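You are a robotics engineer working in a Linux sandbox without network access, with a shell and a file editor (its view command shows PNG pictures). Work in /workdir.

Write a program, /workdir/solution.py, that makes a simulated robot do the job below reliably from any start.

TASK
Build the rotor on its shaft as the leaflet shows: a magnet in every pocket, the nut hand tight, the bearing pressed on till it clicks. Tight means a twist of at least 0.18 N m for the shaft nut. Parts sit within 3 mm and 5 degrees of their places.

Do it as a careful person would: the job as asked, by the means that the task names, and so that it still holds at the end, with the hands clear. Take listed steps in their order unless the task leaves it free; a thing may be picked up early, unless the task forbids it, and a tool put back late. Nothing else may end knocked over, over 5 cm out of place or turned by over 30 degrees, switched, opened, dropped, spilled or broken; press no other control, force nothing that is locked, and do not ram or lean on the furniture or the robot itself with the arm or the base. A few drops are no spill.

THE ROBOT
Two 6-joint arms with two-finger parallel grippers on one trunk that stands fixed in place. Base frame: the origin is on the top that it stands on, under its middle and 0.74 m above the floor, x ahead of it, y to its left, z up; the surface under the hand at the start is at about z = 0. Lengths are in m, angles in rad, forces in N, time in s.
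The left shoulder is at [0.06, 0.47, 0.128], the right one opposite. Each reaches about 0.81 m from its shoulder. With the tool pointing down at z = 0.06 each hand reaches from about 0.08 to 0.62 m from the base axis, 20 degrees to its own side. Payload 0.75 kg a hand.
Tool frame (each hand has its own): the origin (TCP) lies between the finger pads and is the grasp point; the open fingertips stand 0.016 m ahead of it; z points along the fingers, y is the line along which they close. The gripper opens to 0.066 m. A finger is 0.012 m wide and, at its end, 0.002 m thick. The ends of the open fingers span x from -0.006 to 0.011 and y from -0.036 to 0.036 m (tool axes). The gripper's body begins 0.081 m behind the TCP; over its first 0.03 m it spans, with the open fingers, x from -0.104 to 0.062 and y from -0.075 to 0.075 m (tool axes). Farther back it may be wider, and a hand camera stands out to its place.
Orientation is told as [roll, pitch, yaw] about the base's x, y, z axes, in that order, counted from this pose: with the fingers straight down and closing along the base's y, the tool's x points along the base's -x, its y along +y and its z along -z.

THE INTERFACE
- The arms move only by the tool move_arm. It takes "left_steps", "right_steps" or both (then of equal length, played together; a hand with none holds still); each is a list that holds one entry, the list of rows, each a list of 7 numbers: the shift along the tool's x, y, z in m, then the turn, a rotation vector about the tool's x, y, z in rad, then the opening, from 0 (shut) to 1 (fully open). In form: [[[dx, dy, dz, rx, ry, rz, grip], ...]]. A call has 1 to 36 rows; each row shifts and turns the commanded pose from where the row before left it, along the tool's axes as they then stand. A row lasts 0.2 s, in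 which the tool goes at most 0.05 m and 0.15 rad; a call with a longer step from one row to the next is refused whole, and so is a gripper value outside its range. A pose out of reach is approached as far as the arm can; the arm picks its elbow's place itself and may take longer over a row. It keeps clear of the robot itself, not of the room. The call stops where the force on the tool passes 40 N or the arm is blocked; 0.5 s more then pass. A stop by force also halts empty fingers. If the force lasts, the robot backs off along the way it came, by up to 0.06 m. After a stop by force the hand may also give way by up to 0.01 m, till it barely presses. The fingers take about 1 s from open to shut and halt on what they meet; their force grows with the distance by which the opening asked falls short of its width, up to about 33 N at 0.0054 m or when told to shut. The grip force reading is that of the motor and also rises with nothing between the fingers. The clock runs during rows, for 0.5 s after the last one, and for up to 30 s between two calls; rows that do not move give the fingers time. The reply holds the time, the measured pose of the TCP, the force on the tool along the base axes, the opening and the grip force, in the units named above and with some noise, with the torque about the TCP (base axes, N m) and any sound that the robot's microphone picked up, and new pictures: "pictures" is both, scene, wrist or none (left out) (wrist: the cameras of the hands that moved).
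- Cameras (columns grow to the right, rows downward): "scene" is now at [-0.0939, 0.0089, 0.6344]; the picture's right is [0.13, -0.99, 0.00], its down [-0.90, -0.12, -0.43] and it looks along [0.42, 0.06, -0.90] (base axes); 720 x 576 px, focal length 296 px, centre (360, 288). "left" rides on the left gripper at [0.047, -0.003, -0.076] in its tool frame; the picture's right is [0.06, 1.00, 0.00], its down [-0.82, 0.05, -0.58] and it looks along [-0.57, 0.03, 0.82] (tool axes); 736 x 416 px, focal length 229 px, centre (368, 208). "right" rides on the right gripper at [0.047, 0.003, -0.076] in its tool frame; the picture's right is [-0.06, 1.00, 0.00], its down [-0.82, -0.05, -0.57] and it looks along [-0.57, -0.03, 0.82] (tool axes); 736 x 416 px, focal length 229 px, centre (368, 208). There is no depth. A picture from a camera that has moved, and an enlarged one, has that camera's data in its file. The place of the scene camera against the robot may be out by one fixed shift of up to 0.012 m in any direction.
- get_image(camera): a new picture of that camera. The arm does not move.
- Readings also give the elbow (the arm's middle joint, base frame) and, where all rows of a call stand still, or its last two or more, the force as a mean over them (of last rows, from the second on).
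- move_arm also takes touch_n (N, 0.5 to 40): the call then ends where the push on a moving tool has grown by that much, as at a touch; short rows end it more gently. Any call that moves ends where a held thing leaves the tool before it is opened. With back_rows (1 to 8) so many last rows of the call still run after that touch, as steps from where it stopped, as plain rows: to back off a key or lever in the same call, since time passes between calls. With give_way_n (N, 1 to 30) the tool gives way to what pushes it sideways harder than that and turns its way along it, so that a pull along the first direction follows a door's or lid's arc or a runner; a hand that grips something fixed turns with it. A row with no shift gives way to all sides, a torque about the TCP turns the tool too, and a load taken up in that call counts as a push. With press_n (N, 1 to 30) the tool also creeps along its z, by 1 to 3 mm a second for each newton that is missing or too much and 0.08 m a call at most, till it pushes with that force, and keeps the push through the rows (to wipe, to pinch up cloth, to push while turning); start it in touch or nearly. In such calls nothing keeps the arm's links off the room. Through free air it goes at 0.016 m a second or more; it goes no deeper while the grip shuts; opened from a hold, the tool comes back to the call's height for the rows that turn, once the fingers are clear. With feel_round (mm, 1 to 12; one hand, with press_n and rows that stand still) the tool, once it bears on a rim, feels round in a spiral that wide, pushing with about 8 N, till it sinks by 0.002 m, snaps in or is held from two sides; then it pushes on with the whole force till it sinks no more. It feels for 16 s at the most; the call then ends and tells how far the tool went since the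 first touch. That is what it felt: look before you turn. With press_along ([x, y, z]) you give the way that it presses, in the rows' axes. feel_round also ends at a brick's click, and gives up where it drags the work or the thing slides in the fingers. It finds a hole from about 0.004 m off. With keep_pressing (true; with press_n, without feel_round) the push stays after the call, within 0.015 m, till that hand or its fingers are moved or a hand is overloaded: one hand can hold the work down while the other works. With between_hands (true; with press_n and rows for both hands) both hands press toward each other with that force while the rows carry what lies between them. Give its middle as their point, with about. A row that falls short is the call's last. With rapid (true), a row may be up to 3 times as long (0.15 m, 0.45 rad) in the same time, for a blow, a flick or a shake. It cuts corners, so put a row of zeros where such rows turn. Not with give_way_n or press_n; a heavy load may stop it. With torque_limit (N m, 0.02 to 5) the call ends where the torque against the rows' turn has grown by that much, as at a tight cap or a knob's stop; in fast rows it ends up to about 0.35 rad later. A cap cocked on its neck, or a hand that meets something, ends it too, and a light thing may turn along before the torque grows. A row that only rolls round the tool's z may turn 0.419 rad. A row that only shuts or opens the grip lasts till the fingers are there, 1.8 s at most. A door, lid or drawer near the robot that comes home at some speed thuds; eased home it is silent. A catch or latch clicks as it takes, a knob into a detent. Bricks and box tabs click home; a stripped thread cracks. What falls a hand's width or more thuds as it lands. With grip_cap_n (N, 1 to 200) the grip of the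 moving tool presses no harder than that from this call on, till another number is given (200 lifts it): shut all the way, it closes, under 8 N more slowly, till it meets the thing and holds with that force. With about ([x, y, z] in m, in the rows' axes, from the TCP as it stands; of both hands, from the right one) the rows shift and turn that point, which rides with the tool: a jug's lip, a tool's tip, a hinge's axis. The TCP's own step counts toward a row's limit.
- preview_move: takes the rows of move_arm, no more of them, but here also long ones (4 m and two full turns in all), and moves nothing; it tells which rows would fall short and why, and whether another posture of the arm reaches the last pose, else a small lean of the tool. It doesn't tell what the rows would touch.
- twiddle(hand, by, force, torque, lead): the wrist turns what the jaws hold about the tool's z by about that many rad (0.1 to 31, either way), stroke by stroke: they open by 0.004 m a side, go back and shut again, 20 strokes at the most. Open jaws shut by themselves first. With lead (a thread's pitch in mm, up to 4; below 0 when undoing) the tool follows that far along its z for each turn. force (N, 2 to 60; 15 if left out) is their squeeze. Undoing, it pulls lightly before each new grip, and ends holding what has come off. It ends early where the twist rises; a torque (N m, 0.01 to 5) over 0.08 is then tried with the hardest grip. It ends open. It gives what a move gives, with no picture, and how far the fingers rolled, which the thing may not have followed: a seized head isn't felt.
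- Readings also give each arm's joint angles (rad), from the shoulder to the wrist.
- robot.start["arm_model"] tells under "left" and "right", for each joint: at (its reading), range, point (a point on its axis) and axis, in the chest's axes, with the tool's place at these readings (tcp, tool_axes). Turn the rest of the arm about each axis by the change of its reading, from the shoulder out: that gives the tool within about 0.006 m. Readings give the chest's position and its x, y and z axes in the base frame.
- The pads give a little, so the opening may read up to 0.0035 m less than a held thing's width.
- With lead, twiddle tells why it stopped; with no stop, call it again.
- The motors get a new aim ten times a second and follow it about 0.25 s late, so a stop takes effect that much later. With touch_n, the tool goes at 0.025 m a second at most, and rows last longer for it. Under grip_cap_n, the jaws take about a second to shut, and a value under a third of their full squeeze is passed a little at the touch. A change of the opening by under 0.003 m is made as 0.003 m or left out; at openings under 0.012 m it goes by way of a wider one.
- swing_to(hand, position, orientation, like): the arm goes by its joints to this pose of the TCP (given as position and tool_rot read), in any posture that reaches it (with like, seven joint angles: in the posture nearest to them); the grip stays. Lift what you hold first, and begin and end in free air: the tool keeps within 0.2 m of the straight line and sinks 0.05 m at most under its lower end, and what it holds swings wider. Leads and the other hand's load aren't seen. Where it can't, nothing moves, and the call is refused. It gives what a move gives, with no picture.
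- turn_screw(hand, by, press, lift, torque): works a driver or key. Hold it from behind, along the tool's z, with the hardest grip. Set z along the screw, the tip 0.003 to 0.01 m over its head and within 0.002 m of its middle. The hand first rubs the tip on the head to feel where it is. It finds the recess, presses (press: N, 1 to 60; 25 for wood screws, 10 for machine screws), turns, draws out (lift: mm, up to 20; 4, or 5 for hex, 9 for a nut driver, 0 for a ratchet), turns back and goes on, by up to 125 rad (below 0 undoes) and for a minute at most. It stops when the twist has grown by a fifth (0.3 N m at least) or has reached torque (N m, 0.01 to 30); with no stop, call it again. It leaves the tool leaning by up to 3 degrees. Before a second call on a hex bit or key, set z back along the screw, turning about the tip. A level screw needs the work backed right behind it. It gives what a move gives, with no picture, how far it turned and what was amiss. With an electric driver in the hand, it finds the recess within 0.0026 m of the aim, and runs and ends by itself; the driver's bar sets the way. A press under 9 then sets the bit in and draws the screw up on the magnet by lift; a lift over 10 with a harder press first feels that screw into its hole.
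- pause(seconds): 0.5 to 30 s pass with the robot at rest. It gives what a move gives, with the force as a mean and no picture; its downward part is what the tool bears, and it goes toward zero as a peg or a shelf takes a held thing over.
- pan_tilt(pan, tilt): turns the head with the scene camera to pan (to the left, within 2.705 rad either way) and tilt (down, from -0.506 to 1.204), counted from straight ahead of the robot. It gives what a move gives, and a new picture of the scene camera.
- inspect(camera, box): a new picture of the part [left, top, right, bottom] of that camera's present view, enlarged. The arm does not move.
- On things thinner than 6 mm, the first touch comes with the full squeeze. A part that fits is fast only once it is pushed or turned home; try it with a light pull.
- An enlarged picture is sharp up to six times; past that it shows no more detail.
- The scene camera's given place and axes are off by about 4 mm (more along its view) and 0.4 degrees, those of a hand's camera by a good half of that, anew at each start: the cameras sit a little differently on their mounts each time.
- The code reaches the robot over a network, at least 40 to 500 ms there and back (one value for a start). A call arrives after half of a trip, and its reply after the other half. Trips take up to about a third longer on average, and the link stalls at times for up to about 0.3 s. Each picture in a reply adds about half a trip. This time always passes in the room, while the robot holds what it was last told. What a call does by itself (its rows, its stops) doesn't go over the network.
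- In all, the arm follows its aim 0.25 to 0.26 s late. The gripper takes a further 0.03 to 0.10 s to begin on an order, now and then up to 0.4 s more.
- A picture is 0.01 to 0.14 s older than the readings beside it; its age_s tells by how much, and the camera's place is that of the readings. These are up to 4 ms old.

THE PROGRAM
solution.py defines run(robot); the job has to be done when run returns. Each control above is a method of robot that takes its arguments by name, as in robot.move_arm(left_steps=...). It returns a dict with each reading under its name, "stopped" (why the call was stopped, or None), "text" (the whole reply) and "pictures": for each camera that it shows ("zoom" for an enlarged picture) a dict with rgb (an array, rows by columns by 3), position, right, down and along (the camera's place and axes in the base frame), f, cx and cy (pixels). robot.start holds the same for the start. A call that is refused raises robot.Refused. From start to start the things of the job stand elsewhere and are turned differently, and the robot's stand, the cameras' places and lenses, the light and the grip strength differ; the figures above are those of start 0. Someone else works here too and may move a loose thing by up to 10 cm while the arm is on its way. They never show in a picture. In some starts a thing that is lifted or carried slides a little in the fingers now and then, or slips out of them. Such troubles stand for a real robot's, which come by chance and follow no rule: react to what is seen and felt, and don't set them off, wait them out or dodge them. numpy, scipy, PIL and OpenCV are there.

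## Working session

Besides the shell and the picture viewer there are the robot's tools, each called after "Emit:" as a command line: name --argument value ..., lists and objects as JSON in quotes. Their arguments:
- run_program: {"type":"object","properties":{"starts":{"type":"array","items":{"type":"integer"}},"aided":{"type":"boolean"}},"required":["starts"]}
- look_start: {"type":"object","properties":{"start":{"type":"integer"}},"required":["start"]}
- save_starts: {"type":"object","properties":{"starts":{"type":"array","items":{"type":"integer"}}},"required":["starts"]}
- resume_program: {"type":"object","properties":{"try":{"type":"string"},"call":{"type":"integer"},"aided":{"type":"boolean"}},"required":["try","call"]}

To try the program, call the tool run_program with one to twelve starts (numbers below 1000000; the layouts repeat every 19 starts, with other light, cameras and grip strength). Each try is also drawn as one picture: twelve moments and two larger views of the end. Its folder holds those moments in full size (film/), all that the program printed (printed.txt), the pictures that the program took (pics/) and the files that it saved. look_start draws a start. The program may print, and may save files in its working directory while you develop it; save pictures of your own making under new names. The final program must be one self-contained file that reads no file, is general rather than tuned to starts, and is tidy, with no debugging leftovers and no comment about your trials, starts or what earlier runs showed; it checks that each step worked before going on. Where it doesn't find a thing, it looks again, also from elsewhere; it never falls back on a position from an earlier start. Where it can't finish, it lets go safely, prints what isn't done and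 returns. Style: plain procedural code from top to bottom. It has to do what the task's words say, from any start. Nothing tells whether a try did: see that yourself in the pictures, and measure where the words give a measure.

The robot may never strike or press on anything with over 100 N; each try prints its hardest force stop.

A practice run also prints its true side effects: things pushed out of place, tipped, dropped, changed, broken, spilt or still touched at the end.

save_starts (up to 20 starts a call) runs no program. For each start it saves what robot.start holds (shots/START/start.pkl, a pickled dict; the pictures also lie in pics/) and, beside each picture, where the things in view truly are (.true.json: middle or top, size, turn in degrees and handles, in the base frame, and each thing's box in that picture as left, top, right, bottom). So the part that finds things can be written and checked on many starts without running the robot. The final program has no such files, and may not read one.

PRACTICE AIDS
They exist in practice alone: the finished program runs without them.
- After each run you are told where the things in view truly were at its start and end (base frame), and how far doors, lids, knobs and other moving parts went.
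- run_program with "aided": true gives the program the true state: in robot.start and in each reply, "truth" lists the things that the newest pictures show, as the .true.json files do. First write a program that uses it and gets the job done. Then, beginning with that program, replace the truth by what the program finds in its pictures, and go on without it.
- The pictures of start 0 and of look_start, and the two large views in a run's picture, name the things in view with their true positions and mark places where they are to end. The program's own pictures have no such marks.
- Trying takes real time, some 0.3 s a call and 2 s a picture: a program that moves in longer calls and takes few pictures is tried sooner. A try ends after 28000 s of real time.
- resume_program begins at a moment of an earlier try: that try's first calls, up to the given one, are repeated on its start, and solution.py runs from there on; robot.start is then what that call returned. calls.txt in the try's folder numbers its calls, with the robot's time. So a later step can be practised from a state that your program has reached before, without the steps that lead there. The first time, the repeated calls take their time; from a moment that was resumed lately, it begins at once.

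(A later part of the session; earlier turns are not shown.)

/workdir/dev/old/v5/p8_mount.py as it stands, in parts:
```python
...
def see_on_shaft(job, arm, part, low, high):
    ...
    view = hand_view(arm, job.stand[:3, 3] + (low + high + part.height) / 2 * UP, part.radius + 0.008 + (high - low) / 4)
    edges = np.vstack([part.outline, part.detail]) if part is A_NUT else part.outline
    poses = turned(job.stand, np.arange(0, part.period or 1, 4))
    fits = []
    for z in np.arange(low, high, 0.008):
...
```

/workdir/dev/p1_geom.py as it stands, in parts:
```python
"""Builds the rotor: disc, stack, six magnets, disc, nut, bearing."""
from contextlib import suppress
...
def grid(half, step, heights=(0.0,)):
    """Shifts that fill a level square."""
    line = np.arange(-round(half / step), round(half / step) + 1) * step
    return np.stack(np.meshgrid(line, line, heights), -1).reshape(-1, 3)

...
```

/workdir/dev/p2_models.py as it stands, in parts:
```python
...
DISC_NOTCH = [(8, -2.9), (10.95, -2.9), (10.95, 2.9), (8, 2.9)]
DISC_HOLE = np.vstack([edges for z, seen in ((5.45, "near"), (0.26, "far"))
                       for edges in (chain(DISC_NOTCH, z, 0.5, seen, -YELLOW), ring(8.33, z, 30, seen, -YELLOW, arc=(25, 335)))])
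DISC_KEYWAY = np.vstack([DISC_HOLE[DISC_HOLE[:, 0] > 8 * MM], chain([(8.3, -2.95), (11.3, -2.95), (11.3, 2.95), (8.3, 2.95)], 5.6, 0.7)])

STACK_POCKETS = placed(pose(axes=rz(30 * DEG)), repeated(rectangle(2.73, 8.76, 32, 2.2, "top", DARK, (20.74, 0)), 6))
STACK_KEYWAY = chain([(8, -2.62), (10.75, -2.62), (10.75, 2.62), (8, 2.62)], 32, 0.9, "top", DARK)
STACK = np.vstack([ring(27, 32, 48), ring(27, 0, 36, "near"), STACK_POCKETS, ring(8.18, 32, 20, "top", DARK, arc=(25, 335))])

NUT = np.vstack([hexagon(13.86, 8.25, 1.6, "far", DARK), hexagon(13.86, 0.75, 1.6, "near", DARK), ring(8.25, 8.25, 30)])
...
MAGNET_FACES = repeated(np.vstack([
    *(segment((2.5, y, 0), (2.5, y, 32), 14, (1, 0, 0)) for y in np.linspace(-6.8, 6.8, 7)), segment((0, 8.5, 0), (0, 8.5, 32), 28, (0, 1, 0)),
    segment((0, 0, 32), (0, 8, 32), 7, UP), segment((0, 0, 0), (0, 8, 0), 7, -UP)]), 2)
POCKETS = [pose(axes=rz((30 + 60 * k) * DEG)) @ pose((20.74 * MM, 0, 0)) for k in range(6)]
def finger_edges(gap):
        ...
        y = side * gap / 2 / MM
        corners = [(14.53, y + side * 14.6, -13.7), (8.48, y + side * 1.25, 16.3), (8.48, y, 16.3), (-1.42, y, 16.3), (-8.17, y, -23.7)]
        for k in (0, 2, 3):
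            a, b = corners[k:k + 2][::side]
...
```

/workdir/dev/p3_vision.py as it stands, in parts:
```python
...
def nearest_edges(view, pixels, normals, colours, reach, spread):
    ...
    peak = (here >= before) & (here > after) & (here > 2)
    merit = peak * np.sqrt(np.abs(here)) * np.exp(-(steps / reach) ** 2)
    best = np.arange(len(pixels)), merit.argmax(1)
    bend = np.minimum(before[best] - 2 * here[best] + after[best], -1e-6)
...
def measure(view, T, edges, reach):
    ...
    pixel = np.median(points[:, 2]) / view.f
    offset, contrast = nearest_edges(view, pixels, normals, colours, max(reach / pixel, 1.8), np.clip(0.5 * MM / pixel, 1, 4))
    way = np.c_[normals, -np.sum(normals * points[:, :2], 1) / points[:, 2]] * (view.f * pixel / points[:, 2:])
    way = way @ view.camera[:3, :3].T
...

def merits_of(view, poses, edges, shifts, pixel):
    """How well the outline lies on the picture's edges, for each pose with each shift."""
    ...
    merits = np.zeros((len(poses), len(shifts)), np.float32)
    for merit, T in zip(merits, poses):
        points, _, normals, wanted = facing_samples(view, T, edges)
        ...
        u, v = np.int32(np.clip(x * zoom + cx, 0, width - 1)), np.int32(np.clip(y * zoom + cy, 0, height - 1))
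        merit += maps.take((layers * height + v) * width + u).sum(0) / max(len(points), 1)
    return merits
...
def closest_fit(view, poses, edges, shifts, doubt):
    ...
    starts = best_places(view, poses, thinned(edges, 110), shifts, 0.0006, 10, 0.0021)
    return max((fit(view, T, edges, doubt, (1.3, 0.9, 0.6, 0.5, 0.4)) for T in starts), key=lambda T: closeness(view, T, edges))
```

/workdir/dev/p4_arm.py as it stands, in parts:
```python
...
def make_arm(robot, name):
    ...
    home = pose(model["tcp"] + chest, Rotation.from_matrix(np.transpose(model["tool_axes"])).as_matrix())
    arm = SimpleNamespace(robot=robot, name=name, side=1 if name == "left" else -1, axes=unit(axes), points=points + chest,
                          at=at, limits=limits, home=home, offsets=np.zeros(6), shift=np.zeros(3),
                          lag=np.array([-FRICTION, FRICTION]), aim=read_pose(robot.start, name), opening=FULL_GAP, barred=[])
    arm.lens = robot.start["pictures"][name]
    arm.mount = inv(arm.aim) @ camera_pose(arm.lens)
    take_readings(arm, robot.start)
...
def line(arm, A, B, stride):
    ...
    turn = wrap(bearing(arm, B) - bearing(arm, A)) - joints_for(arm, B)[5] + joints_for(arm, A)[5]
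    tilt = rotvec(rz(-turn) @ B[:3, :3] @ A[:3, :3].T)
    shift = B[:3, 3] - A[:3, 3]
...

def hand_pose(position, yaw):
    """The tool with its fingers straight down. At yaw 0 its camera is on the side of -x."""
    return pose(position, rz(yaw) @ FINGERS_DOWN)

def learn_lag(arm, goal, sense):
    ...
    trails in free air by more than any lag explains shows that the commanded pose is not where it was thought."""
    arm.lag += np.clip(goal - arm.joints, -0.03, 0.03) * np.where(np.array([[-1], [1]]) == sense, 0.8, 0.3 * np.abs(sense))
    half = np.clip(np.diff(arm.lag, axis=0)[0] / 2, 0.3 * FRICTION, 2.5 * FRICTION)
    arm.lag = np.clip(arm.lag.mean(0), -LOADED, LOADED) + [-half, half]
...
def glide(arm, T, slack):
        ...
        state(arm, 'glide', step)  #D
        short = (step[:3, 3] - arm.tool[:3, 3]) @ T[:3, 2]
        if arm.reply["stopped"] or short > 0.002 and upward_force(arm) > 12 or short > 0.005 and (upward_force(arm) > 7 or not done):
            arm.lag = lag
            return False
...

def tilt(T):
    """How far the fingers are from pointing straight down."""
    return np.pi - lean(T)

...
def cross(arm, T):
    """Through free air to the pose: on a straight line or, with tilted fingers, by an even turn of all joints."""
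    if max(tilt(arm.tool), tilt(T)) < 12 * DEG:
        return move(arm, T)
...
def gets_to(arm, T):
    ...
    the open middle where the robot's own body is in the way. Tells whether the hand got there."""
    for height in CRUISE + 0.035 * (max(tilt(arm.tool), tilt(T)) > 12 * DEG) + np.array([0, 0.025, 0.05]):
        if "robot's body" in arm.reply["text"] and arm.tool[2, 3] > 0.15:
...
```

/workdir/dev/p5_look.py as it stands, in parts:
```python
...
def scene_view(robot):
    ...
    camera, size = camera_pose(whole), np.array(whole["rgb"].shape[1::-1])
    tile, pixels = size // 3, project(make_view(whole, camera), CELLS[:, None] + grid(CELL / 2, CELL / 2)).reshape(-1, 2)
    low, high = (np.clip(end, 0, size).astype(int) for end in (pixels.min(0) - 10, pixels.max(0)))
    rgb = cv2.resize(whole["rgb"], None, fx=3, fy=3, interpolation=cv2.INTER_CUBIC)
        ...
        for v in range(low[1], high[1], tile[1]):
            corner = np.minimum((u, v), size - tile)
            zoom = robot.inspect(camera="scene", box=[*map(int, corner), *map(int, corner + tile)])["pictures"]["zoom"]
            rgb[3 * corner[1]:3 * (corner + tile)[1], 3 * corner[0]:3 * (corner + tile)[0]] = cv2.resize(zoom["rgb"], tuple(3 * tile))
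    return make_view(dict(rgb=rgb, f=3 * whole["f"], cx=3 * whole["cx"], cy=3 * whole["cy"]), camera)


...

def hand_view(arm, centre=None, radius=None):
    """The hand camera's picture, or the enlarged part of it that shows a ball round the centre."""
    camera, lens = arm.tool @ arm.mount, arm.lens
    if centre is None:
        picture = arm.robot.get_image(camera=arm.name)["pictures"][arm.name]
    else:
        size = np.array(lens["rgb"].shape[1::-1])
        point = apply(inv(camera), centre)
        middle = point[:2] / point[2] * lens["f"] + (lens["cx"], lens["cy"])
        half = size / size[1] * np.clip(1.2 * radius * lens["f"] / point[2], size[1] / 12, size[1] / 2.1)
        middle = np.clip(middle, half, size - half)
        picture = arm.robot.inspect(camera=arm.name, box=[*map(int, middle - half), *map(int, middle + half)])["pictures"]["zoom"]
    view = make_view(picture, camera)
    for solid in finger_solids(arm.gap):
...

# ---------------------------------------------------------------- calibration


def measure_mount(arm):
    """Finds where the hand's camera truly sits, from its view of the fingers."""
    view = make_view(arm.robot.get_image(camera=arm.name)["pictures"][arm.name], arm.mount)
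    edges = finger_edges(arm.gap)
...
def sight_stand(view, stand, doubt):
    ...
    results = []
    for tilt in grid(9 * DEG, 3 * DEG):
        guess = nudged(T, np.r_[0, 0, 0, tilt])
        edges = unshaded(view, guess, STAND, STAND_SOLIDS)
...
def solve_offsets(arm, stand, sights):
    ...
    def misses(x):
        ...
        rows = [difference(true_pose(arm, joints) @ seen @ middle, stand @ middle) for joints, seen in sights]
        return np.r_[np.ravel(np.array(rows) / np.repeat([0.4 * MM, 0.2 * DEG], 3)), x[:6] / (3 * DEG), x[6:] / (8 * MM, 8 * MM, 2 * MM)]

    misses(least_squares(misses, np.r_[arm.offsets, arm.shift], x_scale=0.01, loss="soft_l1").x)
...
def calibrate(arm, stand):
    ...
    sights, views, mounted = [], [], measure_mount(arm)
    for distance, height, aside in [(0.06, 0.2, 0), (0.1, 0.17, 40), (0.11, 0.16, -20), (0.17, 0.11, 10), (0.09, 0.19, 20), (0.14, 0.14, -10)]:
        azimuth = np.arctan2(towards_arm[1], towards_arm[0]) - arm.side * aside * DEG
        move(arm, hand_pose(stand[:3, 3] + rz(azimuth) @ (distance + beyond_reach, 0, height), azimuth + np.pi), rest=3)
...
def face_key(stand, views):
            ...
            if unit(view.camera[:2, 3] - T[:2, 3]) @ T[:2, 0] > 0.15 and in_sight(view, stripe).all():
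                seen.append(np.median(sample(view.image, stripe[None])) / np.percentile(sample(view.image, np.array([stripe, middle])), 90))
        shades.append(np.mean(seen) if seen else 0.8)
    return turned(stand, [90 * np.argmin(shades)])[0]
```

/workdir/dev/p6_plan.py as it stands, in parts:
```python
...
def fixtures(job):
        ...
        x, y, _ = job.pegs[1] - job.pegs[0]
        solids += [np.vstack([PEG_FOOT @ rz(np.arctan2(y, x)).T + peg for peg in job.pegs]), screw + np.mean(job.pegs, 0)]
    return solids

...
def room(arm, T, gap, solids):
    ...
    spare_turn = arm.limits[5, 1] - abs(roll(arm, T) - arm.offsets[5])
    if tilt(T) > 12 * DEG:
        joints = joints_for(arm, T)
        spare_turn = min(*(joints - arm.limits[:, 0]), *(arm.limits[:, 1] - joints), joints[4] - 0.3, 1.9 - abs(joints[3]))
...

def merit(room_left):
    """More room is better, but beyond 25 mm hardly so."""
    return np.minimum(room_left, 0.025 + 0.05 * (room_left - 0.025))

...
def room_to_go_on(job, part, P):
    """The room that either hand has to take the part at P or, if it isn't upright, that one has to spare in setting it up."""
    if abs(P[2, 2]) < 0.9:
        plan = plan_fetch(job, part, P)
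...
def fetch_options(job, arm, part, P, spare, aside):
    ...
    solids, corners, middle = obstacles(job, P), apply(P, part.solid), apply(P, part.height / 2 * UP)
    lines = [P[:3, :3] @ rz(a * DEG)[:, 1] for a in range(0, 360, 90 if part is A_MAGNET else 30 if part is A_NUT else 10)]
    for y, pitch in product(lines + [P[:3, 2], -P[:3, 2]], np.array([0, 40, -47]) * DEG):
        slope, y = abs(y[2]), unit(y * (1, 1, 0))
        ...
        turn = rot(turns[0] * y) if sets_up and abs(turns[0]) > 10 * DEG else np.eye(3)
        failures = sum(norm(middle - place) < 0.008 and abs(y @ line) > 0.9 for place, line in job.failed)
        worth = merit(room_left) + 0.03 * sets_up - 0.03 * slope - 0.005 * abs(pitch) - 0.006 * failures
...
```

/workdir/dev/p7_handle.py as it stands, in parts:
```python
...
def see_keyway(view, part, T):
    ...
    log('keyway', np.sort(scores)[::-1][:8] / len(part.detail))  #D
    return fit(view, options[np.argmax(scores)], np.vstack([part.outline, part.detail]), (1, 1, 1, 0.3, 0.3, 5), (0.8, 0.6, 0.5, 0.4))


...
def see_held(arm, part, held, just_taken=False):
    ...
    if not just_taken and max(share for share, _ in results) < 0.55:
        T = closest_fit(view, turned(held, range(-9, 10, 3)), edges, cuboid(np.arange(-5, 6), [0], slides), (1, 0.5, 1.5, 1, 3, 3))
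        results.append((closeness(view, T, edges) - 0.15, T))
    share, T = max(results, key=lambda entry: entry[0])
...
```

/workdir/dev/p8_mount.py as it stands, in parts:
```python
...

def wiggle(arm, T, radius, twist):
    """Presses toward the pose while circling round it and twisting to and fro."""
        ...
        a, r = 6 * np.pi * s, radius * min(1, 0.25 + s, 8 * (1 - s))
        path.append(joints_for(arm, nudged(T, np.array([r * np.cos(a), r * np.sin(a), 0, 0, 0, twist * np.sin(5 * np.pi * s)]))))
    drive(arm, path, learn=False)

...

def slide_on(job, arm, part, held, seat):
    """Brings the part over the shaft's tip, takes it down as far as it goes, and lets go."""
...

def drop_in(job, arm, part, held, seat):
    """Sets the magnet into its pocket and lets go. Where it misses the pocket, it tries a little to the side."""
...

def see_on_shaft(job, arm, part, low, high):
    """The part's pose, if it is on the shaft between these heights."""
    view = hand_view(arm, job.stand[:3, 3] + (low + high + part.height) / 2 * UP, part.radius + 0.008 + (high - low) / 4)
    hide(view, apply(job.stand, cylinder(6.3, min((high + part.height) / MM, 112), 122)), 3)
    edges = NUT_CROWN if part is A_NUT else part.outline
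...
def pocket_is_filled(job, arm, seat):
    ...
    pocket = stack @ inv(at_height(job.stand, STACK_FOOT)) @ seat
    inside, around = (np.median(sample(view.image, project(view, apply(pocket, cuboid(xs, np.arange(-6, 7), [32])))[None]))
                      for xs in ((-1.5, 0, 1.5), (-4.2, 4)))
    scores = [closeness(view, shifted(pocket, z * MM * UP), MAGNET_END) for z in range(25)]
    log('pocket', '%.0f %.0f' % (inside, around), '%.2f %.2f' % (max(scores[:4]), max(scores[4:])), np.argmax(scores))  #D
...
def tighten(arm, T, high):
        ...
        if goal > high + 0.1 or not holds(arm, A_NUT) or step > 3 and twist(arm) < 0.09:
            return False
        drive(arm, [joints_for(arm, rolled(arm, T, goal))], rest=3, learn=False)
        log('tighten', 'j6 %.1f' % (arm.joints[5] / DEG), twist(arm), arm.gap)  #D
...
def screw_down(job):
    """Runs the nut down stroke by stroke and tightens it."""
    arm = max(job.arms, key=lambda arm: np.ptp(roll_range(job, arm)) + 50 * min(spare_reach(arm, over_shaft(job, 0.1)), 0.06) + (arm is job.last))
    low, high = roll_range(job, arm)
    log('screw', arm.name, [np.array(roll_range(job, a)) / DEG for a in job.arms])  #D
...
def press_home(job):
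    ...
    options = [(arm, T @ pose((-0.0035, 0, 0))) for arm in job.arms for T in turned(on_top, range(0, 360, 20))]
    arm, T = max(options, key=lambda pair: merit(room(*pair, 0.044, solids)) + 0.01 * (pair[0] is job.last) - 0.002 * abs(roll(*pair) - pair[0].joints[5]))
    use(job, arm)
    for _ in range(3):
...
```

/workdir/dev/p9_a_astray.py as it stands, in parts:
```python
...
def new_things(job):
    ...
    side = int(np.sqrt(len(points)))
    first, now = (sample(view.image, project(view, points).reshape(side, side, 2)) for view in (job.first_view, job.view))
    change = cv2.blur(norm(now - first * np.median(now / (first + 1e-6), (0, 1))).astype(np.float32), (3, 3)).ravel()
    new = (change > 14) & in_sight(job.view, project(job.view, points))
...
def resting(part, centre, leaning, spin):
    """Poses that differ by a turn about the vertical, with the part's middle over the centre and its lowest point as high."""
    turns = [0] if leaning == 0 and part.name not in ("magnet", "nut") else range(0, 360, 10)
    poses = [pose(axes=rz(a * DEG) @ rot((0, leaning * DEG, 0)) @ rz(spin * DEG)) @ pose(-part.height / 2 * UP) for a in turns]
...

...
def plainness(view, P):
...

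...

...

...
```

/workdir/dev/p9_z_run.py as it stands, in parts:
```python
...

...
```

```bash
cd /workdir; mkdir -p dev/old/v10; cp dev/p*.py dev/old/v10/; cat > tmp/e43.py <<'E'
exec(open('/workdir/dev/sub.py').read())
f='p1_geom.py'
sub(f,'''    line = np.arange(-round(half / step), round(half / step) + 1) * step
    return np.stack(np.meshgrid(line, line, heights), -1)''','''    side = np.arange(-round(half / step), round(half / step) + 1) * step
    return np.stack(np.meshgrid(side, side, heights), -1)''')
f='p2_models.py'
cut(f,'DISC_HOLE = ','\nSTACK_POCKETS','''DISC_HOLE = np.vstack([
    edges for z, seen in ((5.45, "near"), (0.26, "far"))
    for edges in (chain(DISC_NOTCH, z, 0.5, seen, -YELLOW), ring(8.33, z, 30, seen, -YELLOW, arc=(25, 335)))])
DISC_KEYWAY = np.vstack([
    DISC_HOLE[DISC_HOLE[:, 0] > 8 * MM], chain([(8.3, -2.95), (11.3, -2.95), (11.3, 2.95), (8.3, 2.95)], 5.6, 0.7)])
''')
sub(f,'STACK = np.vstack([ring(27, 32, 48), ring(27, 0, 36, "near"), STACK_POCKETS,','STACK = np.vstack([\n    ring(27, 32, 48), ring(27, 0, 36, "near"), STACK_POCKETS,')
sub(f,'np.linspace(-6.8, 6.8, 7)), segment((0, 8.5, 0)','np.linspace(-6.8, 6.8, 7)),\n    segment((0, 8.5, 0)')
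sub(f,'(8.48, y + side * 1.25, 16.3), (8.48, y, 16.3), ','(8.48, y + side * 1.25, 16.3),\n                   (8.48, y, 16.3), ')
f='p3_vision.py'
sub(f,'''    offset, contrast = nearest_edges(view, pixels, normals, colours, max(reach / pixel, 1.8), np.clip(0.5 * MM / pixel, 1, 4))
''','''    spread = np.clip(0.5 * MM / pixel, 1, 4)
    offset, contrast = nearest_edges(view, pixels, normals, colours, max(reach / pixel, 1.8), spread)
''')
sub(f,'''    return max((fit(view, T, edges, doubt, (1.3, 0.9, 0.6, 0.5, 0.4)) for T in starts), key=lambda T: closeness(view, T, edges))
''','''    fits = [fit(view, T, edges, doubt, (1.3, 0.9, 0.6, 0.5, 0.4)) for T in starts]
    return max(fits, key=lambda T: closeness(view, T, edges))
''')
sub(f,'''    merit = peak * np.sqrt(np.abs(here)) * np.exp(-(steps / reach) ** 2)
    best = np.arange(len(pixels)), merit.argmax(1)''','''    score = peak * np.sqrt(np.abs(here)) * np.exp(-(steps / reach) ** 2)
    best = np.arange(len(pixels)), score.argmax(1)''')
s=open('/workdir/dev/'+f).read()
s=s.replace('for merit, T in zip(merits, poses):','for row, T in enumerate(poses):').replace('        merit += maps.take(','        merits[row] = maps.take(').replace('merits_of','match_scores').replace('merits','scores')
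open('/workdir/dev/'+f,'w').write(s)
f='p4_arm.py'
cut(f,'    arm = SimpleNamespace(robot=robot, name=name','    arm.lens =','''    arm = SimpleNamespace(robot=robot, name=name, side=1 if name == "left" else -1,
                          axes=unit(axes), points=points + chest, at=at, limits=limits, home=home,
                          offsets=np.zeros(6), shift=np.zeros(3), lag=np.array([-FRICTION, FRICTION]),
                          aim=read_pose(robot.start, name), opening=FULL_GAP, barred=[])
''')
cut(f,'    tilt = rotvec(rz(-turn)','\n\ndef hand_pose','''    swing = rotvec(rz(-turn) @ B[:3, :3] @ A[:3, :3].T)
    shift = B[:3, 3] - A[:3, 3]
    count = int(max(norm(shift) / stride, (abs(turn) + norm(swing)) / 0.125)) + 1
    shares = np.arange(1, count + 1) / count
    return [pose(A[:3, 3] + s * shift, rz(s * turn) @ rot(s * swing) @ A[:3, :3]) for s in shares]
''')
sub(f,'''    arm.lag += np.clip(goal - arm.joints, -0.03, 0.03) * np.where(np.array([[-1], [1]]) == sense, 0.8, 0.3 * np.abs(sense))
''','''    rates = np.where(np.array([[-1], [1]]) == sense, 0.8, 0.3 * np.abs(sense))
    arm.lag += rates * np.clip(goal - arm.joints, -0.03, 0.03)
''')
sub(f,'''        short = (step[:3, 3] - arm.tool[:3, 3]) @ T[:3, 2]
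        if arm.reply["stopped"] or short > 0.002 and upward_force(arm) > 12 or short > 0.005 and (upward_force(arm) > 7 or not done):
''','''        short, force = (step[:3, 3] - arm.tool[:3, 3]) @ T[:3, 2], upward_force(arm)
        if arm.reply["stopped"] or (short > 0.002 and force > 12) or (short > 0.005 and (force > 7 or not done)):
''')
f='p5_look.py'
sub(f,'''    tile, pixels = size // 3, project(make_view(whole, camera), CELLS[:, None] + grid(CELL / 2, CELL / 2)).reshape(-1, 2)
''','''    tile = size // 3
    pixels = project(make_view(whole, camera), CELLS[:, None] + grid(CELL / 2, CELL / 2)).reshape(-1, 2)
''')
cut(f,'            corner = np.minimum((u, v), size - tile)','    return make_view(dict(','''            corner = np.minimum((u, v), size - tile)
            left, top, right, bottom = box = [*map(int, corner), *map(int, corner + tile)]
            zoom = robot.inspect(camera="scene", box=box)["pictures"]["zoom"]
            rgb[3 * top:3 * bottom, 3 * left:3 * right] = cv2.resize(zoom["rgb"], tuple(3 * tile))
''')
cut(f,'    if centre is None:\n        picture =','    view = make_view(picture, camera)','''    size = np.array(lens["rgb"].shape[1::-1])
    point = apply(inv(camera), centre)
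    half = size / size[1] * np.clip(1.2 * radius * lens["f"] / point[2], size[1] / 12, size[1] / 2.1)
    middle = np.clip(point[:2] / point[2] * lens["f"] + (lens["cx"], lens["cy"]), half, size - half)
    box = [*map(int, middle - half), *map(int, middle + half)]
    picture = arm.robot.inspect(camera=arm.name, box=box)["pictures"]["zoom"]
''')
sub(f,'''def hand_view(arm, centre=None, radius=None):
    """The hand camera's picture, or the enlarged part of it that shows a ball round the centre."""''','''def hand_view(arm, centre, radius):
    """The enlarged part of the hand camera's picture that shows a ball round the centre."""''')
sub(f,'''        return np.r_[np.ravel(np.array(rows) / np.repeat([0.4 * MM, 0.2 * DEG], 3)), x[:6] / (3 * DEG), x[6:] / (8 * MM, 8 * MM, 2 * MM)]
''','''        scaled = np.array(rows) / np.repeat([0.4 * MM, 0.2 * DEG], 3)
        return np.r_[scaled.ravel(), x[:6] / (3 * DEG), x[6:] / (8 * MM, 8 * MM, 2 * MM)]
''')
sub(f,'''    for distance, height, aside in [(0.06, 0.2, 0), (0.1, 0.17, 40), (0.11, 0.16, -20), (0.17, 0.11, 10), (0.09, 0.19, 20), (0.14, 0.14, -10)]:
''','''    for distance, height, aside in LOOKOUTS:
''')
sub(f,'''# ---------------------------------------------------------------- calibration

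''','''# ---------------------------------------------------------------- calibration

# Places round the stand to look from: distance, height, and degrees aside from the way to the shoulder.
LOOKOUTS = [(0.06, 0.2, 0), (0.1, 0.17, 40), (0.11, 0.16, -20), (0.17, 0.11, 10), (0.09, 0.19, 20), (0.14, 0.14, -10)]

''')
sub(f,'''    for tilt in grid(9 * DEG, 3 * DEG):
        guess = nudged(T, np.r_[0, 0, 0, tilt])''','''    for turn in grid(9 * DEG, 3 * DEG):
        guess = nudged(T, np.r_[0, 0, 0, turn])''')
sub(f,'''                seen.append(np.median(sample(view.image, stripe[None])) / np.percentile(sample(view.image, np.array([stripe, middle])), 90))
''','''                light = np.percentile(sample(view.image, np.array([stripe, middle])), 90)
                seen.append(np.median(sample(view.image, stripe[None])) / light)
''')
f='p6_plan.py'
sub(f,'''        solids += [np.vstack([PEG_FOOT @ rz(np.arctan2(y, x)).T + peg for peg in job.pegs]), screw + np.mean(job.pegs, 0)]
''','''        bar = np.vstack([PEG_FOOT @ rz(np.arctan2(y, x)).T + peg for peg in job.pegs])
        solids += [bar, screw + np.mean(job.pegs, 0)]
''')
cut(f,'    if tilt(T) > 12 * DEG:\n        joints = joints_for','\n\ndef merit','''    if is_tilted(T):
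        joints = joints_for(arm, T)
        to_ends = np.r_[joints - arm.limits[:, 0], arm.limits[:, 1] - joints]
        spare_turn = min(to_ends.min(), joints[4] - 0.3, 1.9 - abs(joints[3]))
    outline = body if is_tilted(T) else apply(T, CROSSBAR)
    from_base = norm((outline - arm.shift - arm.points[0])[:, :2]).min() - 0.097
    from_barred = [norm(difference(T, B) * np.repeat((1, 0.05), 3)) - 0.04 for B in arm.barred]
    return min(clearance(solids, body), body[:, 2].min(), from_base, 3 * clearance(solids, fingers),
               spare_reach(arm, T), 0.1 * (spare_turn - 4 * DEG), *from_barred)
''')
sub(f,'''    """The room that either hand has to take the part at P or, if it isn't upright, that one has to spare in setting it up."""''','''    """The room that either hand has to take the part at P or, if it isn't upright,
    the room that one of them has to spare in setting it up."""''')
sub(f,'''    lines = [P[:3, :3] @ rz(a * DEG)[:, 1] for a in range(0, 360, 90 if part is A_MAGNET else 30 if part is A_NUT else 10)]
''','''    lines = [P[:3, :3] @ rz(a * DEG)[:, 1] for a in range(0, 360, {"magnet": 90, "nut": 30}.get(part.name, 10))]
''')
sub(f,'abs(y @ line) > 0.9 for place, line in job.failed','abs(y @ across) > 0.9 for place, across in job.failed')
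f='p4_arm.py'
sub(f,'''def tilt(T):
    """How far the fingers are from pointing straight down."""
    return np.pi - lean(T)''','''def is_tilted(T):
    """Whether the fingers are far from pointing straight down."""
    return np.pi - lean(T) > 12 * DEG''')
sub(f,'    if max(tilt(arm.tool), tilt(T)) < 12 * DEG:','    if not is_tilted(arm.tool) and not is_tilted(T):')
sub(f,'0.035 * (max(tilt(arm.tool), tilt(T)) > 12 * DEG)','0.035 * (is_tilted(arm.tool) or is_tilted(T))')
f='p7_handle.py'
sub(f,'''    return fit(view, options[np.argmax(scores)], np.vstack([part.outline, part.detail]), (1, 1, 1, 0.3, 0.3, 5), (0.8, 0.6, 0.5, 0.4))
''','''    edges = np.vstack([part.outline, part.detail])
    return fit(view, options[np.argmax(scores)], edges, (1, 1, 1, 0.3, 0.3, 5), (0.8, 0.6, 0.5, 0.4))
''')
sub(f,'''        T = closest_fit(view, turned(held, range(-9, 10, 3)), edges, cuboid(np.arange(-5, 6), [0], slides), (1, 0.5, 1.5, 1, 3, 3))
''','''        shifts = cuboid(np.arange(-5, 6), [0], slides)
        T = closest_fit(view, turned(held, range(-9, 10, 3)), edges, shifts, (1, 0.5, 1.5, 1, 3, 3))
''')
f='p8_mount.py'
sub(f,'def wiggle(arm, T, radius, twist):','def wiggle(arm, T, radius, turn):')
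sub(f,'''        path.append(joints_for(arm, nudged(T, np.array([r * np.cos(a), r * np.sin(a), 0, 0, 0, twist * np.sin(5 * np.pi * s)]))))
''','''        change = np.array([r * np.cos(a), r * np.sin(a), 0, 0, 0, turn * np.sin(5 * np.pi * s)])
        path.append(joints_for(arm, nudged(T, change)))
''')
sub(f,'''    view = hand_view(arm, job.stand[:3, 3] + (low + high + part.height) / 2 * UP, part.radius + 0.008 + (high - low) / 4)
''','''    middle = job.stand[:3, 3] + (low + high + part.height) / 2 * UP
    view = hand_view(arm, middle, part.radius + 0.008 + (high - low) / 4)
''')
cut(f,'    inside, around = (np.median(','    scores = [closeness','''    patches = [apply(pocket, cuboid(xs, np.arange(-6, 7), [32])) for xs in ((-1.5, 0, 1.5), (-4.2, 4))]
    inside, around = (np.median(sample(view.image, project(view, patch)[None])) for patch in patches)
''')
sub(f,'''    arm = max(job.arms, key=lambda arm: np.ptp(roll_range(job, arm)) + 50 * min(spare_reach(arm, over_shaft(job, 0.1)), 0.06) + (arm is job.last))
''','''    def worth(arm):
        return np.ptp(roll_range(job, arm)) + 50 * min(spare_reach(arm, over_shaft(job, 0.1)), 0.06) + (arm is job.last)

    arm = max(job.arms, key=worth)
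''')
sub(f,'''    arm, T = max(options, key=lambda pair: merit(room(*pair, 0.044, solids)) + 0.01 * (pair[0] is job.last) - 0.002 * abs(roll(*pair) - pair[0].joints[5]))
''','''    worths = [merit(room(arm, T, 0.044, solids)) + 0.01 * (arm is job.last) - 0.002 * abs(roll(arm, T) - arm.joints[5])
              for arm, T in options]
    arm, T = options[np.argmax(worths)]
''')
f='p9_a_astray.py'
sub(f,'''    first, now = (sample(view.image, project(view, points).reshape(side, side, 2)) for view in (job.first_view, job.view))
''','''    first, now = (sample(view.image, project(view, points.reshape(side, side, 3)))
                  for view in (job.first_view, job.view))
''')
sub(f,'''    """Poses that differ by a turn about the vertical, with the part's middle over the centre and its lowest point as high."""''','''    """Poses that differ by a turn about the vertical, in which the part rests on the centre's height
    with its middle over the centre."""''')
sub(f,'''    poses = [pose(axes=rz(a * DEG) @ rot((0, leaning * DEG, 0)) @ rz(spin * DEG)) @ pose(-part.height / 2 * UP) for a in turns]
''','''    axes = rot((0, leaning * DEG, 0)) @ rz(spin * DEG)
    poses = [pose(axes=rz(a * DEG) @ axes) @ pose(-part.height / 2 * UP) for a in turns]
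''')
sub(f,'''    slopes = np.hypot(*(norm(sample(view.image, pixels + step) - sample(view.image, pixels - step)) for step in np.eye(2)))
    return np.clip(1.25 - 1.5 * np.mean(slopes > 10), 0, 1)''','''    slopes = [norm(sample(view.image, pixels + step) - sample(view.image, pixels - step)) for step in np.eye(2)]
    return np.clip(1.25 - 1.5 * np.mean(np.hypot(*slopes) > 10), 0, 1)''')
sub(f,'''    solids = [ConvexHull(solid - 0.05 * UP * (solid[:, 2:] == 0)).equations for solid in fixtures(job) + job.built + loose_solids(job)]
''','''    solids = [ConvexHull(solid - 0.05 * UP * (solid[:, 2:] == 0)).equations
              for solid in fixtures(job) + job.built + loose_solids(job)]
''')
sub(f,'''            results.append(((sum(shares) + min(shares)) / 3 * trust * plausibility(job, part, P) * (1 if lies_flat(P) else 0.82), P))
''','''            weight = trust * plausibility(job, part, P) * (1 if lies_flat(P) else 0.82)
            results.append((weight * (sum(shares) + min(shares)) / 3, P))
''')
cut(f,'        return sorted((place * (1, 1, 0) for place in places','\n    if part is A_MAGNET:\n        on_stand','''        in_reach = [place for place in places if 0.14 < min(norm(place - arm.points[0]) for arm in job.arms) < 0.66]
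        return sorted((place * (1, 1, 0) for place in in_reach), key=lambda place: norm(place - near))
''')
f='p9_z_run.py'
sub(f,'''WANTED = [(A_STAND, 1, 0), (A_TRAY, 1, 0), (A_DISC, 2, PEG), (A_STACK, 1, 0), (A_BEARING, 1, 0), (A_NUT, 1, 0)]  # how many, how high
''','''WANTED = [  # what is to be found, how many of it, and how high they lie
    (A_STAND, 1, 0), (A_TRAY, 1, 0), (A_DISC, 2, PEG), (A_STACK, 1, 0), (A_BEARING, 1, 0), (A_NUT, 1, 0)]
''')
sub(f,'''pose(STACK_FOOT * UP) @ pocket) for k, pocket in enumerate(POCKETS)),''','''pose(STACK_FOOT * UP) @ T) for k, T in enumerate(POCKETS)),''')
E
python3 tmp/e43.py; dev/build.sh clean; awk 'length($0)>120 {print FNR": "$0}' solution.py; grep -n 'tilt(\|hand_view(arm)' solution.py dev/debug.py tmp/drop.py; python3 - <<'E'
import numpy as np,glob,importlib.util
def load(files):
    src=''.join(open(f).read() for f in sorted(files)); g={}
    exec('\n'.join(l for l in src.split('\n') if not l.endswith('  #D')),g); return g
a=load(glob.glob('/workdir/dev/old/v10/p[1-9]_*.py')); b=load(glob.glob('/workdir/dev/p[1-9]_*.py'))
for k,v in a.items():
    if isinstance(v,np.ndarray) and not np.array_equal(v,b[k]): print('differs',k)
print(set(a)^set(b))
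E
```

```text
solution.py:1549:    job.robot.pan_tilt(pan=job.head[0], tilt=job.head[1])
{'is_tilted', 'merits_of', 'tilt', 'LOOKOUTS', 'match_scores'}
```

```bash
cd /workdir; cat > tmp/e44.py <<'E'
exec(open('/workdir/dev/sub.py').read())
sub('p1_geom.py','''"""Builds the rotor: disc, stack, six magnets, disc, nut, bearing."""''','''"""Builds the rotor on its shaft: disc, stack, six magnets, disc, nut, bearing.

The things are found by fitting their outlines to the head camera's picture. Each arm is calibrated by
looking at the shaft's stand. Then each part is seen again from close by, gripped, seen in the hand,
mounted, and checked in its place. A part that has been moved or has fallen is searched for and stood up.
"""''')
sub('p8_mount.py','def slide_on(job, arm, part, held, seat):','def slide_on(arm, part, held, seat):')
sub('p9_z_run.py','''                (drop_in if part is A_MAGNET else slide_on)(job, arm, part, held, turn_seat(job, arm, part, held, seat))
''','''                mount(job, arm, part, held, seat)
''')
sub('p8_mount.py','''def see_on_shaft(''','''def mount(job, arm, part, held, seat):
    """Puts the held part in its place, turned as suits the hand."""
    seat = turn_seat(job, arm, part, held, seat)
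    if part is A_MAGNET:
        drop_in(job, arm, held, seat)
    else:
        slide_on(arm, part, held, seat)


def see_on_shaft(''')
s=open('/workdir/dev/p8_mount.py').read(); i=s.index('def drop_in'); j=s.index('def mount')
body=s[i:j].replace('def drop_in(job, arm, part, held, seat)','def drop_in(job, arm, held, seat)').replace('arm, part, held','arm, A_MAGNET, held').replace('open_for(part)','open_for(A_MAGNET)')
open('/workdir/dev/p8_mount.py','w').write(s[:i]+body+s[j:]); print(body)
E
python3 tmp/e44.py; dev/build.sh clean; grep -n -B3 -A3 '^# -----' solution.py | cut -c1-60 | awk '{print}' | grep -c .; python3 - <<'E'
import re
L=open('/workdir/solution.py').read().split('\n')
for i,l in enumerate(L):
    if l.startswith('# ------') or l.startswith('def ') or l.startswith('class '):
        n=0
        while L[i-1-n]=='': n+=1
        if n!=2: print(i+1,n,l[:90])
print(repr(L[-3:]))
E
grep -n 'slide_on\|drop_in\|is_handy' tmp/drop.py dev/debug.py
```

```text
def drop_in(job, arm, held, seat):
    """Sets the magnet into its pocket and lets go. Where it misses the pocket, it tries a little to the side."""
    in_stack = inv(at_height(job.stand, STACK_FOOT)) @ seat
    travel(arm, at_height(seat, STACK_TOP + 0.02) @ inv(held))
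    for x, y in [(0, 0), (0, 0), (0.8, 0), (-0.8, 0), (0, 0.6), (0, -0.6), (1.6, 0), (-1.6, 0), (2.4, 0), (-2.4, 0)]:
        held = see_held(arm, A_MAGNET, held)
        pocket = see_stack(job, arm, held)[1] @ in_stack @ pose((x * MM, y * MM, 0))
        glide(arm, at_height(pocket, STACK_TOP + 0.002) @ inv(held), 0.5)
        state(arm, 'over', at_height(pocket, STACK_TOP + 0.002) @ inv(held))  #D
        if lower(arm, held, at_height(pocket, STACK_TOP - 0.01), 0.005, 1) < 0.005:
            let_go(arm, open_for(A_MAGNET))
            return
        move(arm, at_height(seat, STACK_TOP + 0.02) @ inv(held), 0.005)
    relay(job, arm, A_MAGNET, held)



95
['        for arm in sorted(arms, key=lambda arm: arm is not job.last):', '            withdraw(job, arm)', '']
```

```bash
cd /workdir; cat > tmp/e45.py <<'E'
exec(open('/workdir/dev/sub.py').read())
f='p8_mount.py'
sub(f,'''    """Sets the magnet into its pocket and lets go. Where it misses the pocket, it tries a little to the side."""''','''    """Sets the magnet into its pocket and lets go. Where it misses the pocket, it tries a little to the side.
    Tells whether it has let go."""''')
sub(f,'''            let_go(arm, open_for(A_MAGNET))
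            return
''','''            let_go(arm, open_for(A_MAGNET))
            return True
''')
sub(f,'''    relay(job, arm, A_MAGNET, held)
''','''    return False
''')
sub(f,'''    """Puts the held part in its place, turned as suits the hand."""
    seat = turn_seat(job, arm, part, held, seat)
    if part is A_MAGNET:
        drop_in(job, arm, held, seat)
    else:
        slide_on(arm, part, held, seat)
''','''    """Puts the held part in its place, turned as suits the hand. Tells whether it has let go."""
    seat = turn_seat(job, arm, part, held, seat)
    if part is A_MAGNET:
        return drop_in(job, arm, held, seat)
    slide_on(arm, part, held, seat)
    return True
''')
sub('p9_z_run.py','''            elif not at_once:
                relay(job, arm, part, held)
            else:
                mount(job, arm, part, held, seat)
                if is_seated(job, arm, part, seat):
                    break
                astray = arm.tool[:3, 3]
''','''            elif not at_once or not mount(job, arm, part, held, seat):
                relay(job, arm, part, held)
            elif is_seated(job, arm, part, seat):
                break
            else:
                astray = arm.tool[:3, 3]
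''')
E
python3 tmp/e45.py; cat tmp/drop.py; dev/build.sh; cat tmp/drop.py >> solution.py; echo "SEED=7; ORDER=['magnet','nut','stack','magnet','disc','bearing']" >> solution.py; python3 -m py_compile solution.py
```

```text
import traceback
def build(job):
    rng = np.random.default_rng(int(abs(job.lying['stack'][0][0, 3]) * 1e6) + SEED)
    for name in ORDER:
        part = [p for p in LOOSE if p.name == name][0]
        seat = job.stand @ pose(COLLAR * UP)
        log('=====', 'drop', name, 'checkpoint', DBG.n); checkpoint(job)
        try:
            P = job.lying[name][-1 if name != 'magnet' else rng.integers(len(job.lying[name]))]
            arm = max(job.arms, key=lambda a: rooms(job, a, part, P, 0.025).max())
            use(job, arm)
            try:
                go_over(job, arm, part, P, seat); held = take(job, arm, part, P, seat)
                if held is None:
                    log('NOT TAKEN'); let_go(arm, open_for(part)); near = P[:3, 3]
                else:
                    s = rng.uniform(-0.4, 0.85)
                    goal = arm.tool[:3, 3] + max(s, 0) * (seat[:3, 3] - arm.tool[:3, 3]) + np.r_[rng.normal(0, 0.012, 2), 0]
                    goal[2] = CRUISE if s > 0 else rng.uniform(0.08, CRUISE)
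                    travel(arm, within_reach(arm, pose(goal, rot(np.r_[rng.normal(0, 0.06, 2), 0]) @ arm.tool[:3, :3])))
                    set_opening(arm, open_for(part)); raise Slipped
            except Slipped:
                near = arm.tool[:3, 3]; let_go(arm, open_for(part))
            log('DROPPED', near / MM); t0, n0 = DBG.t, DBG.n
            recover(job, part, near, seat)
            log('RECOVERED', xyh(job.lying[name][-1]), truth_of(part, job.lying[name][-1]), DBG.t - t0, DBG.n - n0); print(name, 'ok', DBG.n - n0, end='; ')
        except Exception as e:
            log('FAILED', traceback.format_exc()); print(name, 'FAILED', e, end='; '); break
```

Emit:
run_program --starts '[107,117,118,119,120,121]' --aided true

```text
start 107: the program ran to its end; ended at 1429 s after 660 calls; force stops 0; side effects: none; picture: runs/041_start107/film.png
truly, at the start (base frame, m): lamination stack middle [0.173, 0.155, 0.016], turned -168.0 degrees; brass end disc middle [0.065, 0.142, 0.017], turned -120.0 degrees; brass end disc middle [0.065, 0.24, 0.017], turned -39.0 degrees; magnet blank middle [0.072, -0.14, 0.02], turned -90.0 degrees; magnet blank middle [0.072, -0.19, 0.02], turned -90.0 degrees; magnet blank middle [0.072, -0.24, 0.02], turned -90.0 degrees; magnet blank middle [0.128, -0.14, 0.02], turned -90.0 degrees; magnet blank middle [0.128, -0.19, 0.02], turned -90.0 degrees; magnet blank middle [0.128, -0.24, 0.02], turned -90.0 degrees; shaft nut middle [0.002, 0.114, 0.005], turned 83.0 degrees; rotor bearing middle [0.241, -0.244, 0.005], turned -166.0 degrees; clipboard middle [0.365, 0.46, 0.009], turned -95.0 degrees
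truly, at the end (base frame, m): lamination stack middle [0.173, 0.155, 0.016], turned -168.0 degrees; brass end disc middle [0.065, 0.142, 0.017], turned -120.0 degrees; brass end disc middle [0.065, 0.24, 0.017], turned -39.0 degrees; magnet blank middle [0.072, -0.14, 0.02], turned -90.0 degrees; magnet blank middle [0.072, -0.19, 0.02], turned -90.0 degrees; magnet blank middle [0.071, -0.008, 0.021], turned -78.0 degrees; magnet blank middle [0.128, -0.14, 0.02], turned -90.0 degrees; magnet blank middle [0.128, -0.19, 0.02], turned -90.0 degrees; magnet blank middle [0.128, -0.24, 0.02], turned -90.0 degrees; shaft nut middle [0.002, 0.114, 0.005], turned 83.0 degrees; rotor bearing middle [0.241, -0.244, 0.005], turned -166.0 degrees; clipboard middle [0.365, 0.46, 0.009], turned -95.0 degrees
magnet FAILED the magnet is not to be seen where a hand can get it;

start 117: the program ran to its end; ended at 977 s after 527 calls; force stops 0; side effects: none; picture: runs/041_start117/film.png
truly, at the start (base frame, m): lamination stack middle [0.286, 0.175, 0.016], turned -36.0 degrees; brass end disc middle [0.165, 0.142, 0.017], turned -120.0 degrees; brass end disc middle [0.167, 0.238, 0.017], turned -44.0 degrees; magnet blank middle [0.172, -0.14, 0.02], turned -90.0 degrees; magnet blank middle [0.172, -0.19, 0.02], turned -90.0 degrees; magnet blank middle [0.172, -0.24, 0.02], turned -90.0 degrees; magnet blank middle [0.228, -0.14, 0.02], turned -90.0 degrees; magnet blank middle [0.228, -0.19, 0.02], turned -90.0 degrees; magnet blank middle [0.228, -0.24, 0.02], turned -90.0 degrees; shaft nut middle [0.36, -0.293, 0.005], turned -162.0 degrees; rotor bearing middle [0.319, 0.057, 0.005], turned -38.0 degrees; rotor leaflet middle [0.513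, -0.037, 0.133], turned -87.0 degrees
truly, at the end (base frame, m): lamination stack middle [0.325, -0.022, 0.016], turned 5.0 degrees; brass end disc middle [0.181, 0.13, 0.015], turned -125.0 degrees; brass end disc middle [0.234, 0.1, 0.003], turned -45.0 degrees; magnet blank middle [0.172, -0.14, 0.02], turned -90.0 degrees; magnet blank middle [0.172, -0.19, 0.02], turned -90.0 degrees; magnet blank middle [0.083, 0.098, 0.016], turned 122.0 degrees; magnet blank middle [0.228, -0.14, 0.02], turned -90.0 degrees; magnet blank middle [0.228, -0.19, 0.02], turned -90.0 degrees; magnet blank middle [0.228, -0.24, 0.02], turned -90.0 degrees; shaft nut middle [0.342, -0.249, 0.005], turned -163.0 degrees; rotor bearing middle [0.301, 0.05, 0.005], turned -132.0 degrees; rotor leaflet middle [0.513, -0.037, 0.133], turned -87.0 degrees
magnet ok 113; nut ok 18; stack ok 54; magnet ok 104; disc ok 18; bearing ok 62;

start 118: the program ran to its end; ended at 972 s after 524 calls; force stops 0; side effects: none; picture: runs/041_start118/film.png
truly, at the start (base frame, m): lamination stack middle [0.266, 0.173, 0.016], turned -23.0 degrees; brass end disc middle [0.115, 0.092, 0.017], turned -120.0 degrees; brass end disc middle [0.114, 0.186, 0.017], turned -31.0 degrees; magnet blank middle [0.122, -0.19, 0.02], turned -90.0 degrees; magnet blank middle [0.122, -0.24, 0.02], turned -90.0 degrees; magnet blank middle [0.122, -0.29, 0.02], turned -90.0 degrees; magnet blank middle [0.178, -0.19, 0.02], turned -90.0 degrees; magnet blank middle [0.178, -0.24, 0.02], turned -90.0 degrees; magnet blank middle [0.178, -0.29, 0.02], turned -90.0 degrees; shaft nut middle [0.005, -0.171, 0.005], turned 32.0 degrees; rotor bearing middle [0.21, -0.387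, 0.005], turned -22.0 degrees; rotor leaflet middle [0.406, -0.131, 0.133], turned -82.0 degrees; clipboard middle [0.415, 0.41, 0.009], turned -95.0 degrees
truly, at the end (base frame, m): lamination stack middle [0.041, 0.13, 0.016], turned -5.0 degrees; brass end disc middle [0.128, 0.082, 0.016], turned -110.0 degrees; brass end disc middle [0.166, 0.044, 0.003], turned -37.0 degrees; magnet blank middle [0.276, 0.23, 0.003], turned -143.0 degrees; magnet blank middle [0.122, -0.24, 0.02], turned -90.0 degrees; magnet blank middle [0.257, -0.107, 0.016], turned 35.0 degrees; magnet blank middle [0.178, -0.19, 0.02], turned -90.0 degrees; shaft nut middle [0.038, -0.11, 0.005], turned -1.0 degrees; rotor bearing middle [0.141, -0.132, 0.005], turned -141.0 degrees; rotor leaflet middle [0.406, -0.131, 0.133], turned -82.0 degrees; clipboard middle [0.415, 0.41, 0.009], turned -95.0 degrees
magnet ok 66; nut ok 99; stack ok 99; magnet ok 50; disc ok 18; bearing ok 18;

start 119: the program ran to its end; ended at 581 s after 364 calls; force stops 0; side effects: none; picture: runs/041_start119/film.png
truly, at the start (base frame, m): lamination stack middle [0.314, 0.156, 0.016], turned -104.0 degrees; brass end disc middle [0.215, 0.142, 0.017], turned -120.0 degrees; brass end disc middle [0.215, 0.238, 0.017], turned -40.0 degrees; magnet blank middle [0.222, -0.14, 0.02], turned -90.0 degrees; magnet blank middle [0.222, -0.19, 0.02], turned -90.0 degrees; magnet blank middle [0.222, -0.24, 0.02], turned -90.0 degrees; magnet blank middle [0.278, -0.14, 0.02], turned -90.0 degrees; magnet blank middle [0.278, -0.19, 0.02], turned -90.0 degrees; magnet blank middle [0.278, -0.24, 0.02], turned -90.0 degrees; shaft nut middle [0.377, -0.166, 0.005], turned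 -46.0 degrees; rotor bearing middle [0.111, -0.039, 0.005], turned -93.0 degrees; rotor leaflet middle [0.539, -0.092, 0.133], turned -91.0 degrees
truly, at the end (base frame, m): lamination stack middle [0.118, 0.073, 0.016], turned 115.0 degrees; brass end disc middle [0.38, 0.002, 0.003], turned 0.0 degrees; brass end disc middle [0.215, 0.238, 0.017], turned -40.0 degrees; magnet blank middle [0.222, -0.14, 0.02], turned -90.0 degrees; magnet blank middle [0.143, -0.094, 0.016], turned -91.0 degrees; magnet blank middle [0.222, -0.24, 0.02], turned -90.0 degrees; magnet blank middle [0.278, -0.14, 0.02], turned -90.0 degrees; magnet blank middle [0.278, -0.19, 0.02], turned -90.0 degrees; magnet blank middle [0.278, -0.24, 0.02], turned -90.0 degrees; shaft nut middle [0.374, -0.149, 0.005], turned -46.0 degrees; rotor bearing middle [0.13, -0.04, 0.005], turned -97.0 degrees; rotor leaflet middle [0.539, -0.092, 0.133], turned -91.0 degrees
magnet ok 60; nut ok 19; stack ok 49; magnet ok 19; disc ok 41; bearing ok 19;

start 120: the program ran to its end; ended at 913 s after 531 calls; force stops 0; side effects: none; picture: runs/041_start120/film.png
truly, at the start (base frame, m): lamination stack middle [0.322, 0.294, 0.016], turned 86.0 degrees; brass end disc middle [0.215, 0.192, 0.017], turned -120.0 degrees; brass end disc middle [0.215, 0.288, 0.017], turned -40.0 degrees; magnet blank middle [0.222, -0.09, 0.02], turned -90.0 degrees; magnet blank middle [0.222, -0.14, 0.02], turned -90.0 degrees; magnet blank middle [0.222, -0.19, 0.02], turned -90.0 degrees; magnet blank middle [0.278, -0.09, 0.02], turned -90.0 degrees; magnet blank middle [0.278, -0.14, 0.02], turned -90.0 degrees; magnet blank middle [0.278, -0.19, 0.02], turned -90.0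 degrees; shaft nut middle [0.169, 0.038, 0.005], turned -69.0 degrees; rotor bearing middle [0.092, -0.017, 0.005], turned 52.0 degrees; rotor leaflet middle [0.513, -0.041, 0.133], turned -101.0 degrees
truly, at the end (base frame, m): lamination stack middle [0.33, 0.262, 0.016], turned 83.0 degrees; brass end disc middle [0.215, 0.192, 0.017], turned -120.0 degrees; brass end disc middle [0.063, 0.108, 0.003], turned -97.0 degrees; magnet blank middle [0.138, -0.079, 0.016], turned 27.0 degrees; magnet blank middle [0.151, 0.001, 0.003], turned -147.0 degrees; magnet blank middle [0.278, -0.09, 0.02], turned -90.0 degrees; magnet blank middle [0.278, -0.14, 0.02], turned -90.0 degrees; shaft nut middle [0.133, 0.062, 0.005], turned 54.0 degrees; rotor bearing middle [0.086, -0.101, 0.005], turned 24.0 degrees; clipboard middle [0.515, 0.51, 0.009], turned -95.0 degrees; rotor leaflet middle [0.513, -0.041, 0.133], turned -101.0 degrees
magnet ok 66; nut ok 51; stack ok 19; magnet ok 122; disc ok 47; bearing ok 50;

start 121: the program ran to its end; ended at 758 s after 415 calls; force stops 0; side effects: none; picture: runs/041_start121/film.png
truly, at the start (base frame, m): lamination stack middle [0.298, 0.123, 0.016], turned 42.0 degrees; brass end disc middle [0.164, 0.194, 0.017], turned -117.0 degrees; brass end disc middle [0.167, 0.287, 0.017], turned -42.0 degrees; magnet blank middle [0.172, -0.09, 0.02], turned -90.0 degrees; magnet blank middle [0.172, -0.14, 0.02], turned -90.0 degrees; magnet blank middle [0.172, -0.19, 0.02], turned -90.0 degrees; magnet blank middle [0.228, -0.09, 0.02], turned -90.0 degrees; magnet blank middle [0.228, -0.14, 0.02], turned -90.0 degrees; magnet blank middle [0.228, -0.19, 0.02], turned -90.0 degrees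; shaft nut middle [0.302, -0.104, 0.005], turned -170.0 degrees; rotor bearing middle [0.089, -0.001, 0.005], turned 179.0 degrees; rotor leaflet middle [0.486, 0.044, 0.133], turned -91.0 degrees
truly, at the end (base frame, m): 
magnet ok 96; nut ok 18; stack ok 18; magnet ok 61; disc ok 18; bearing ok 43;
```

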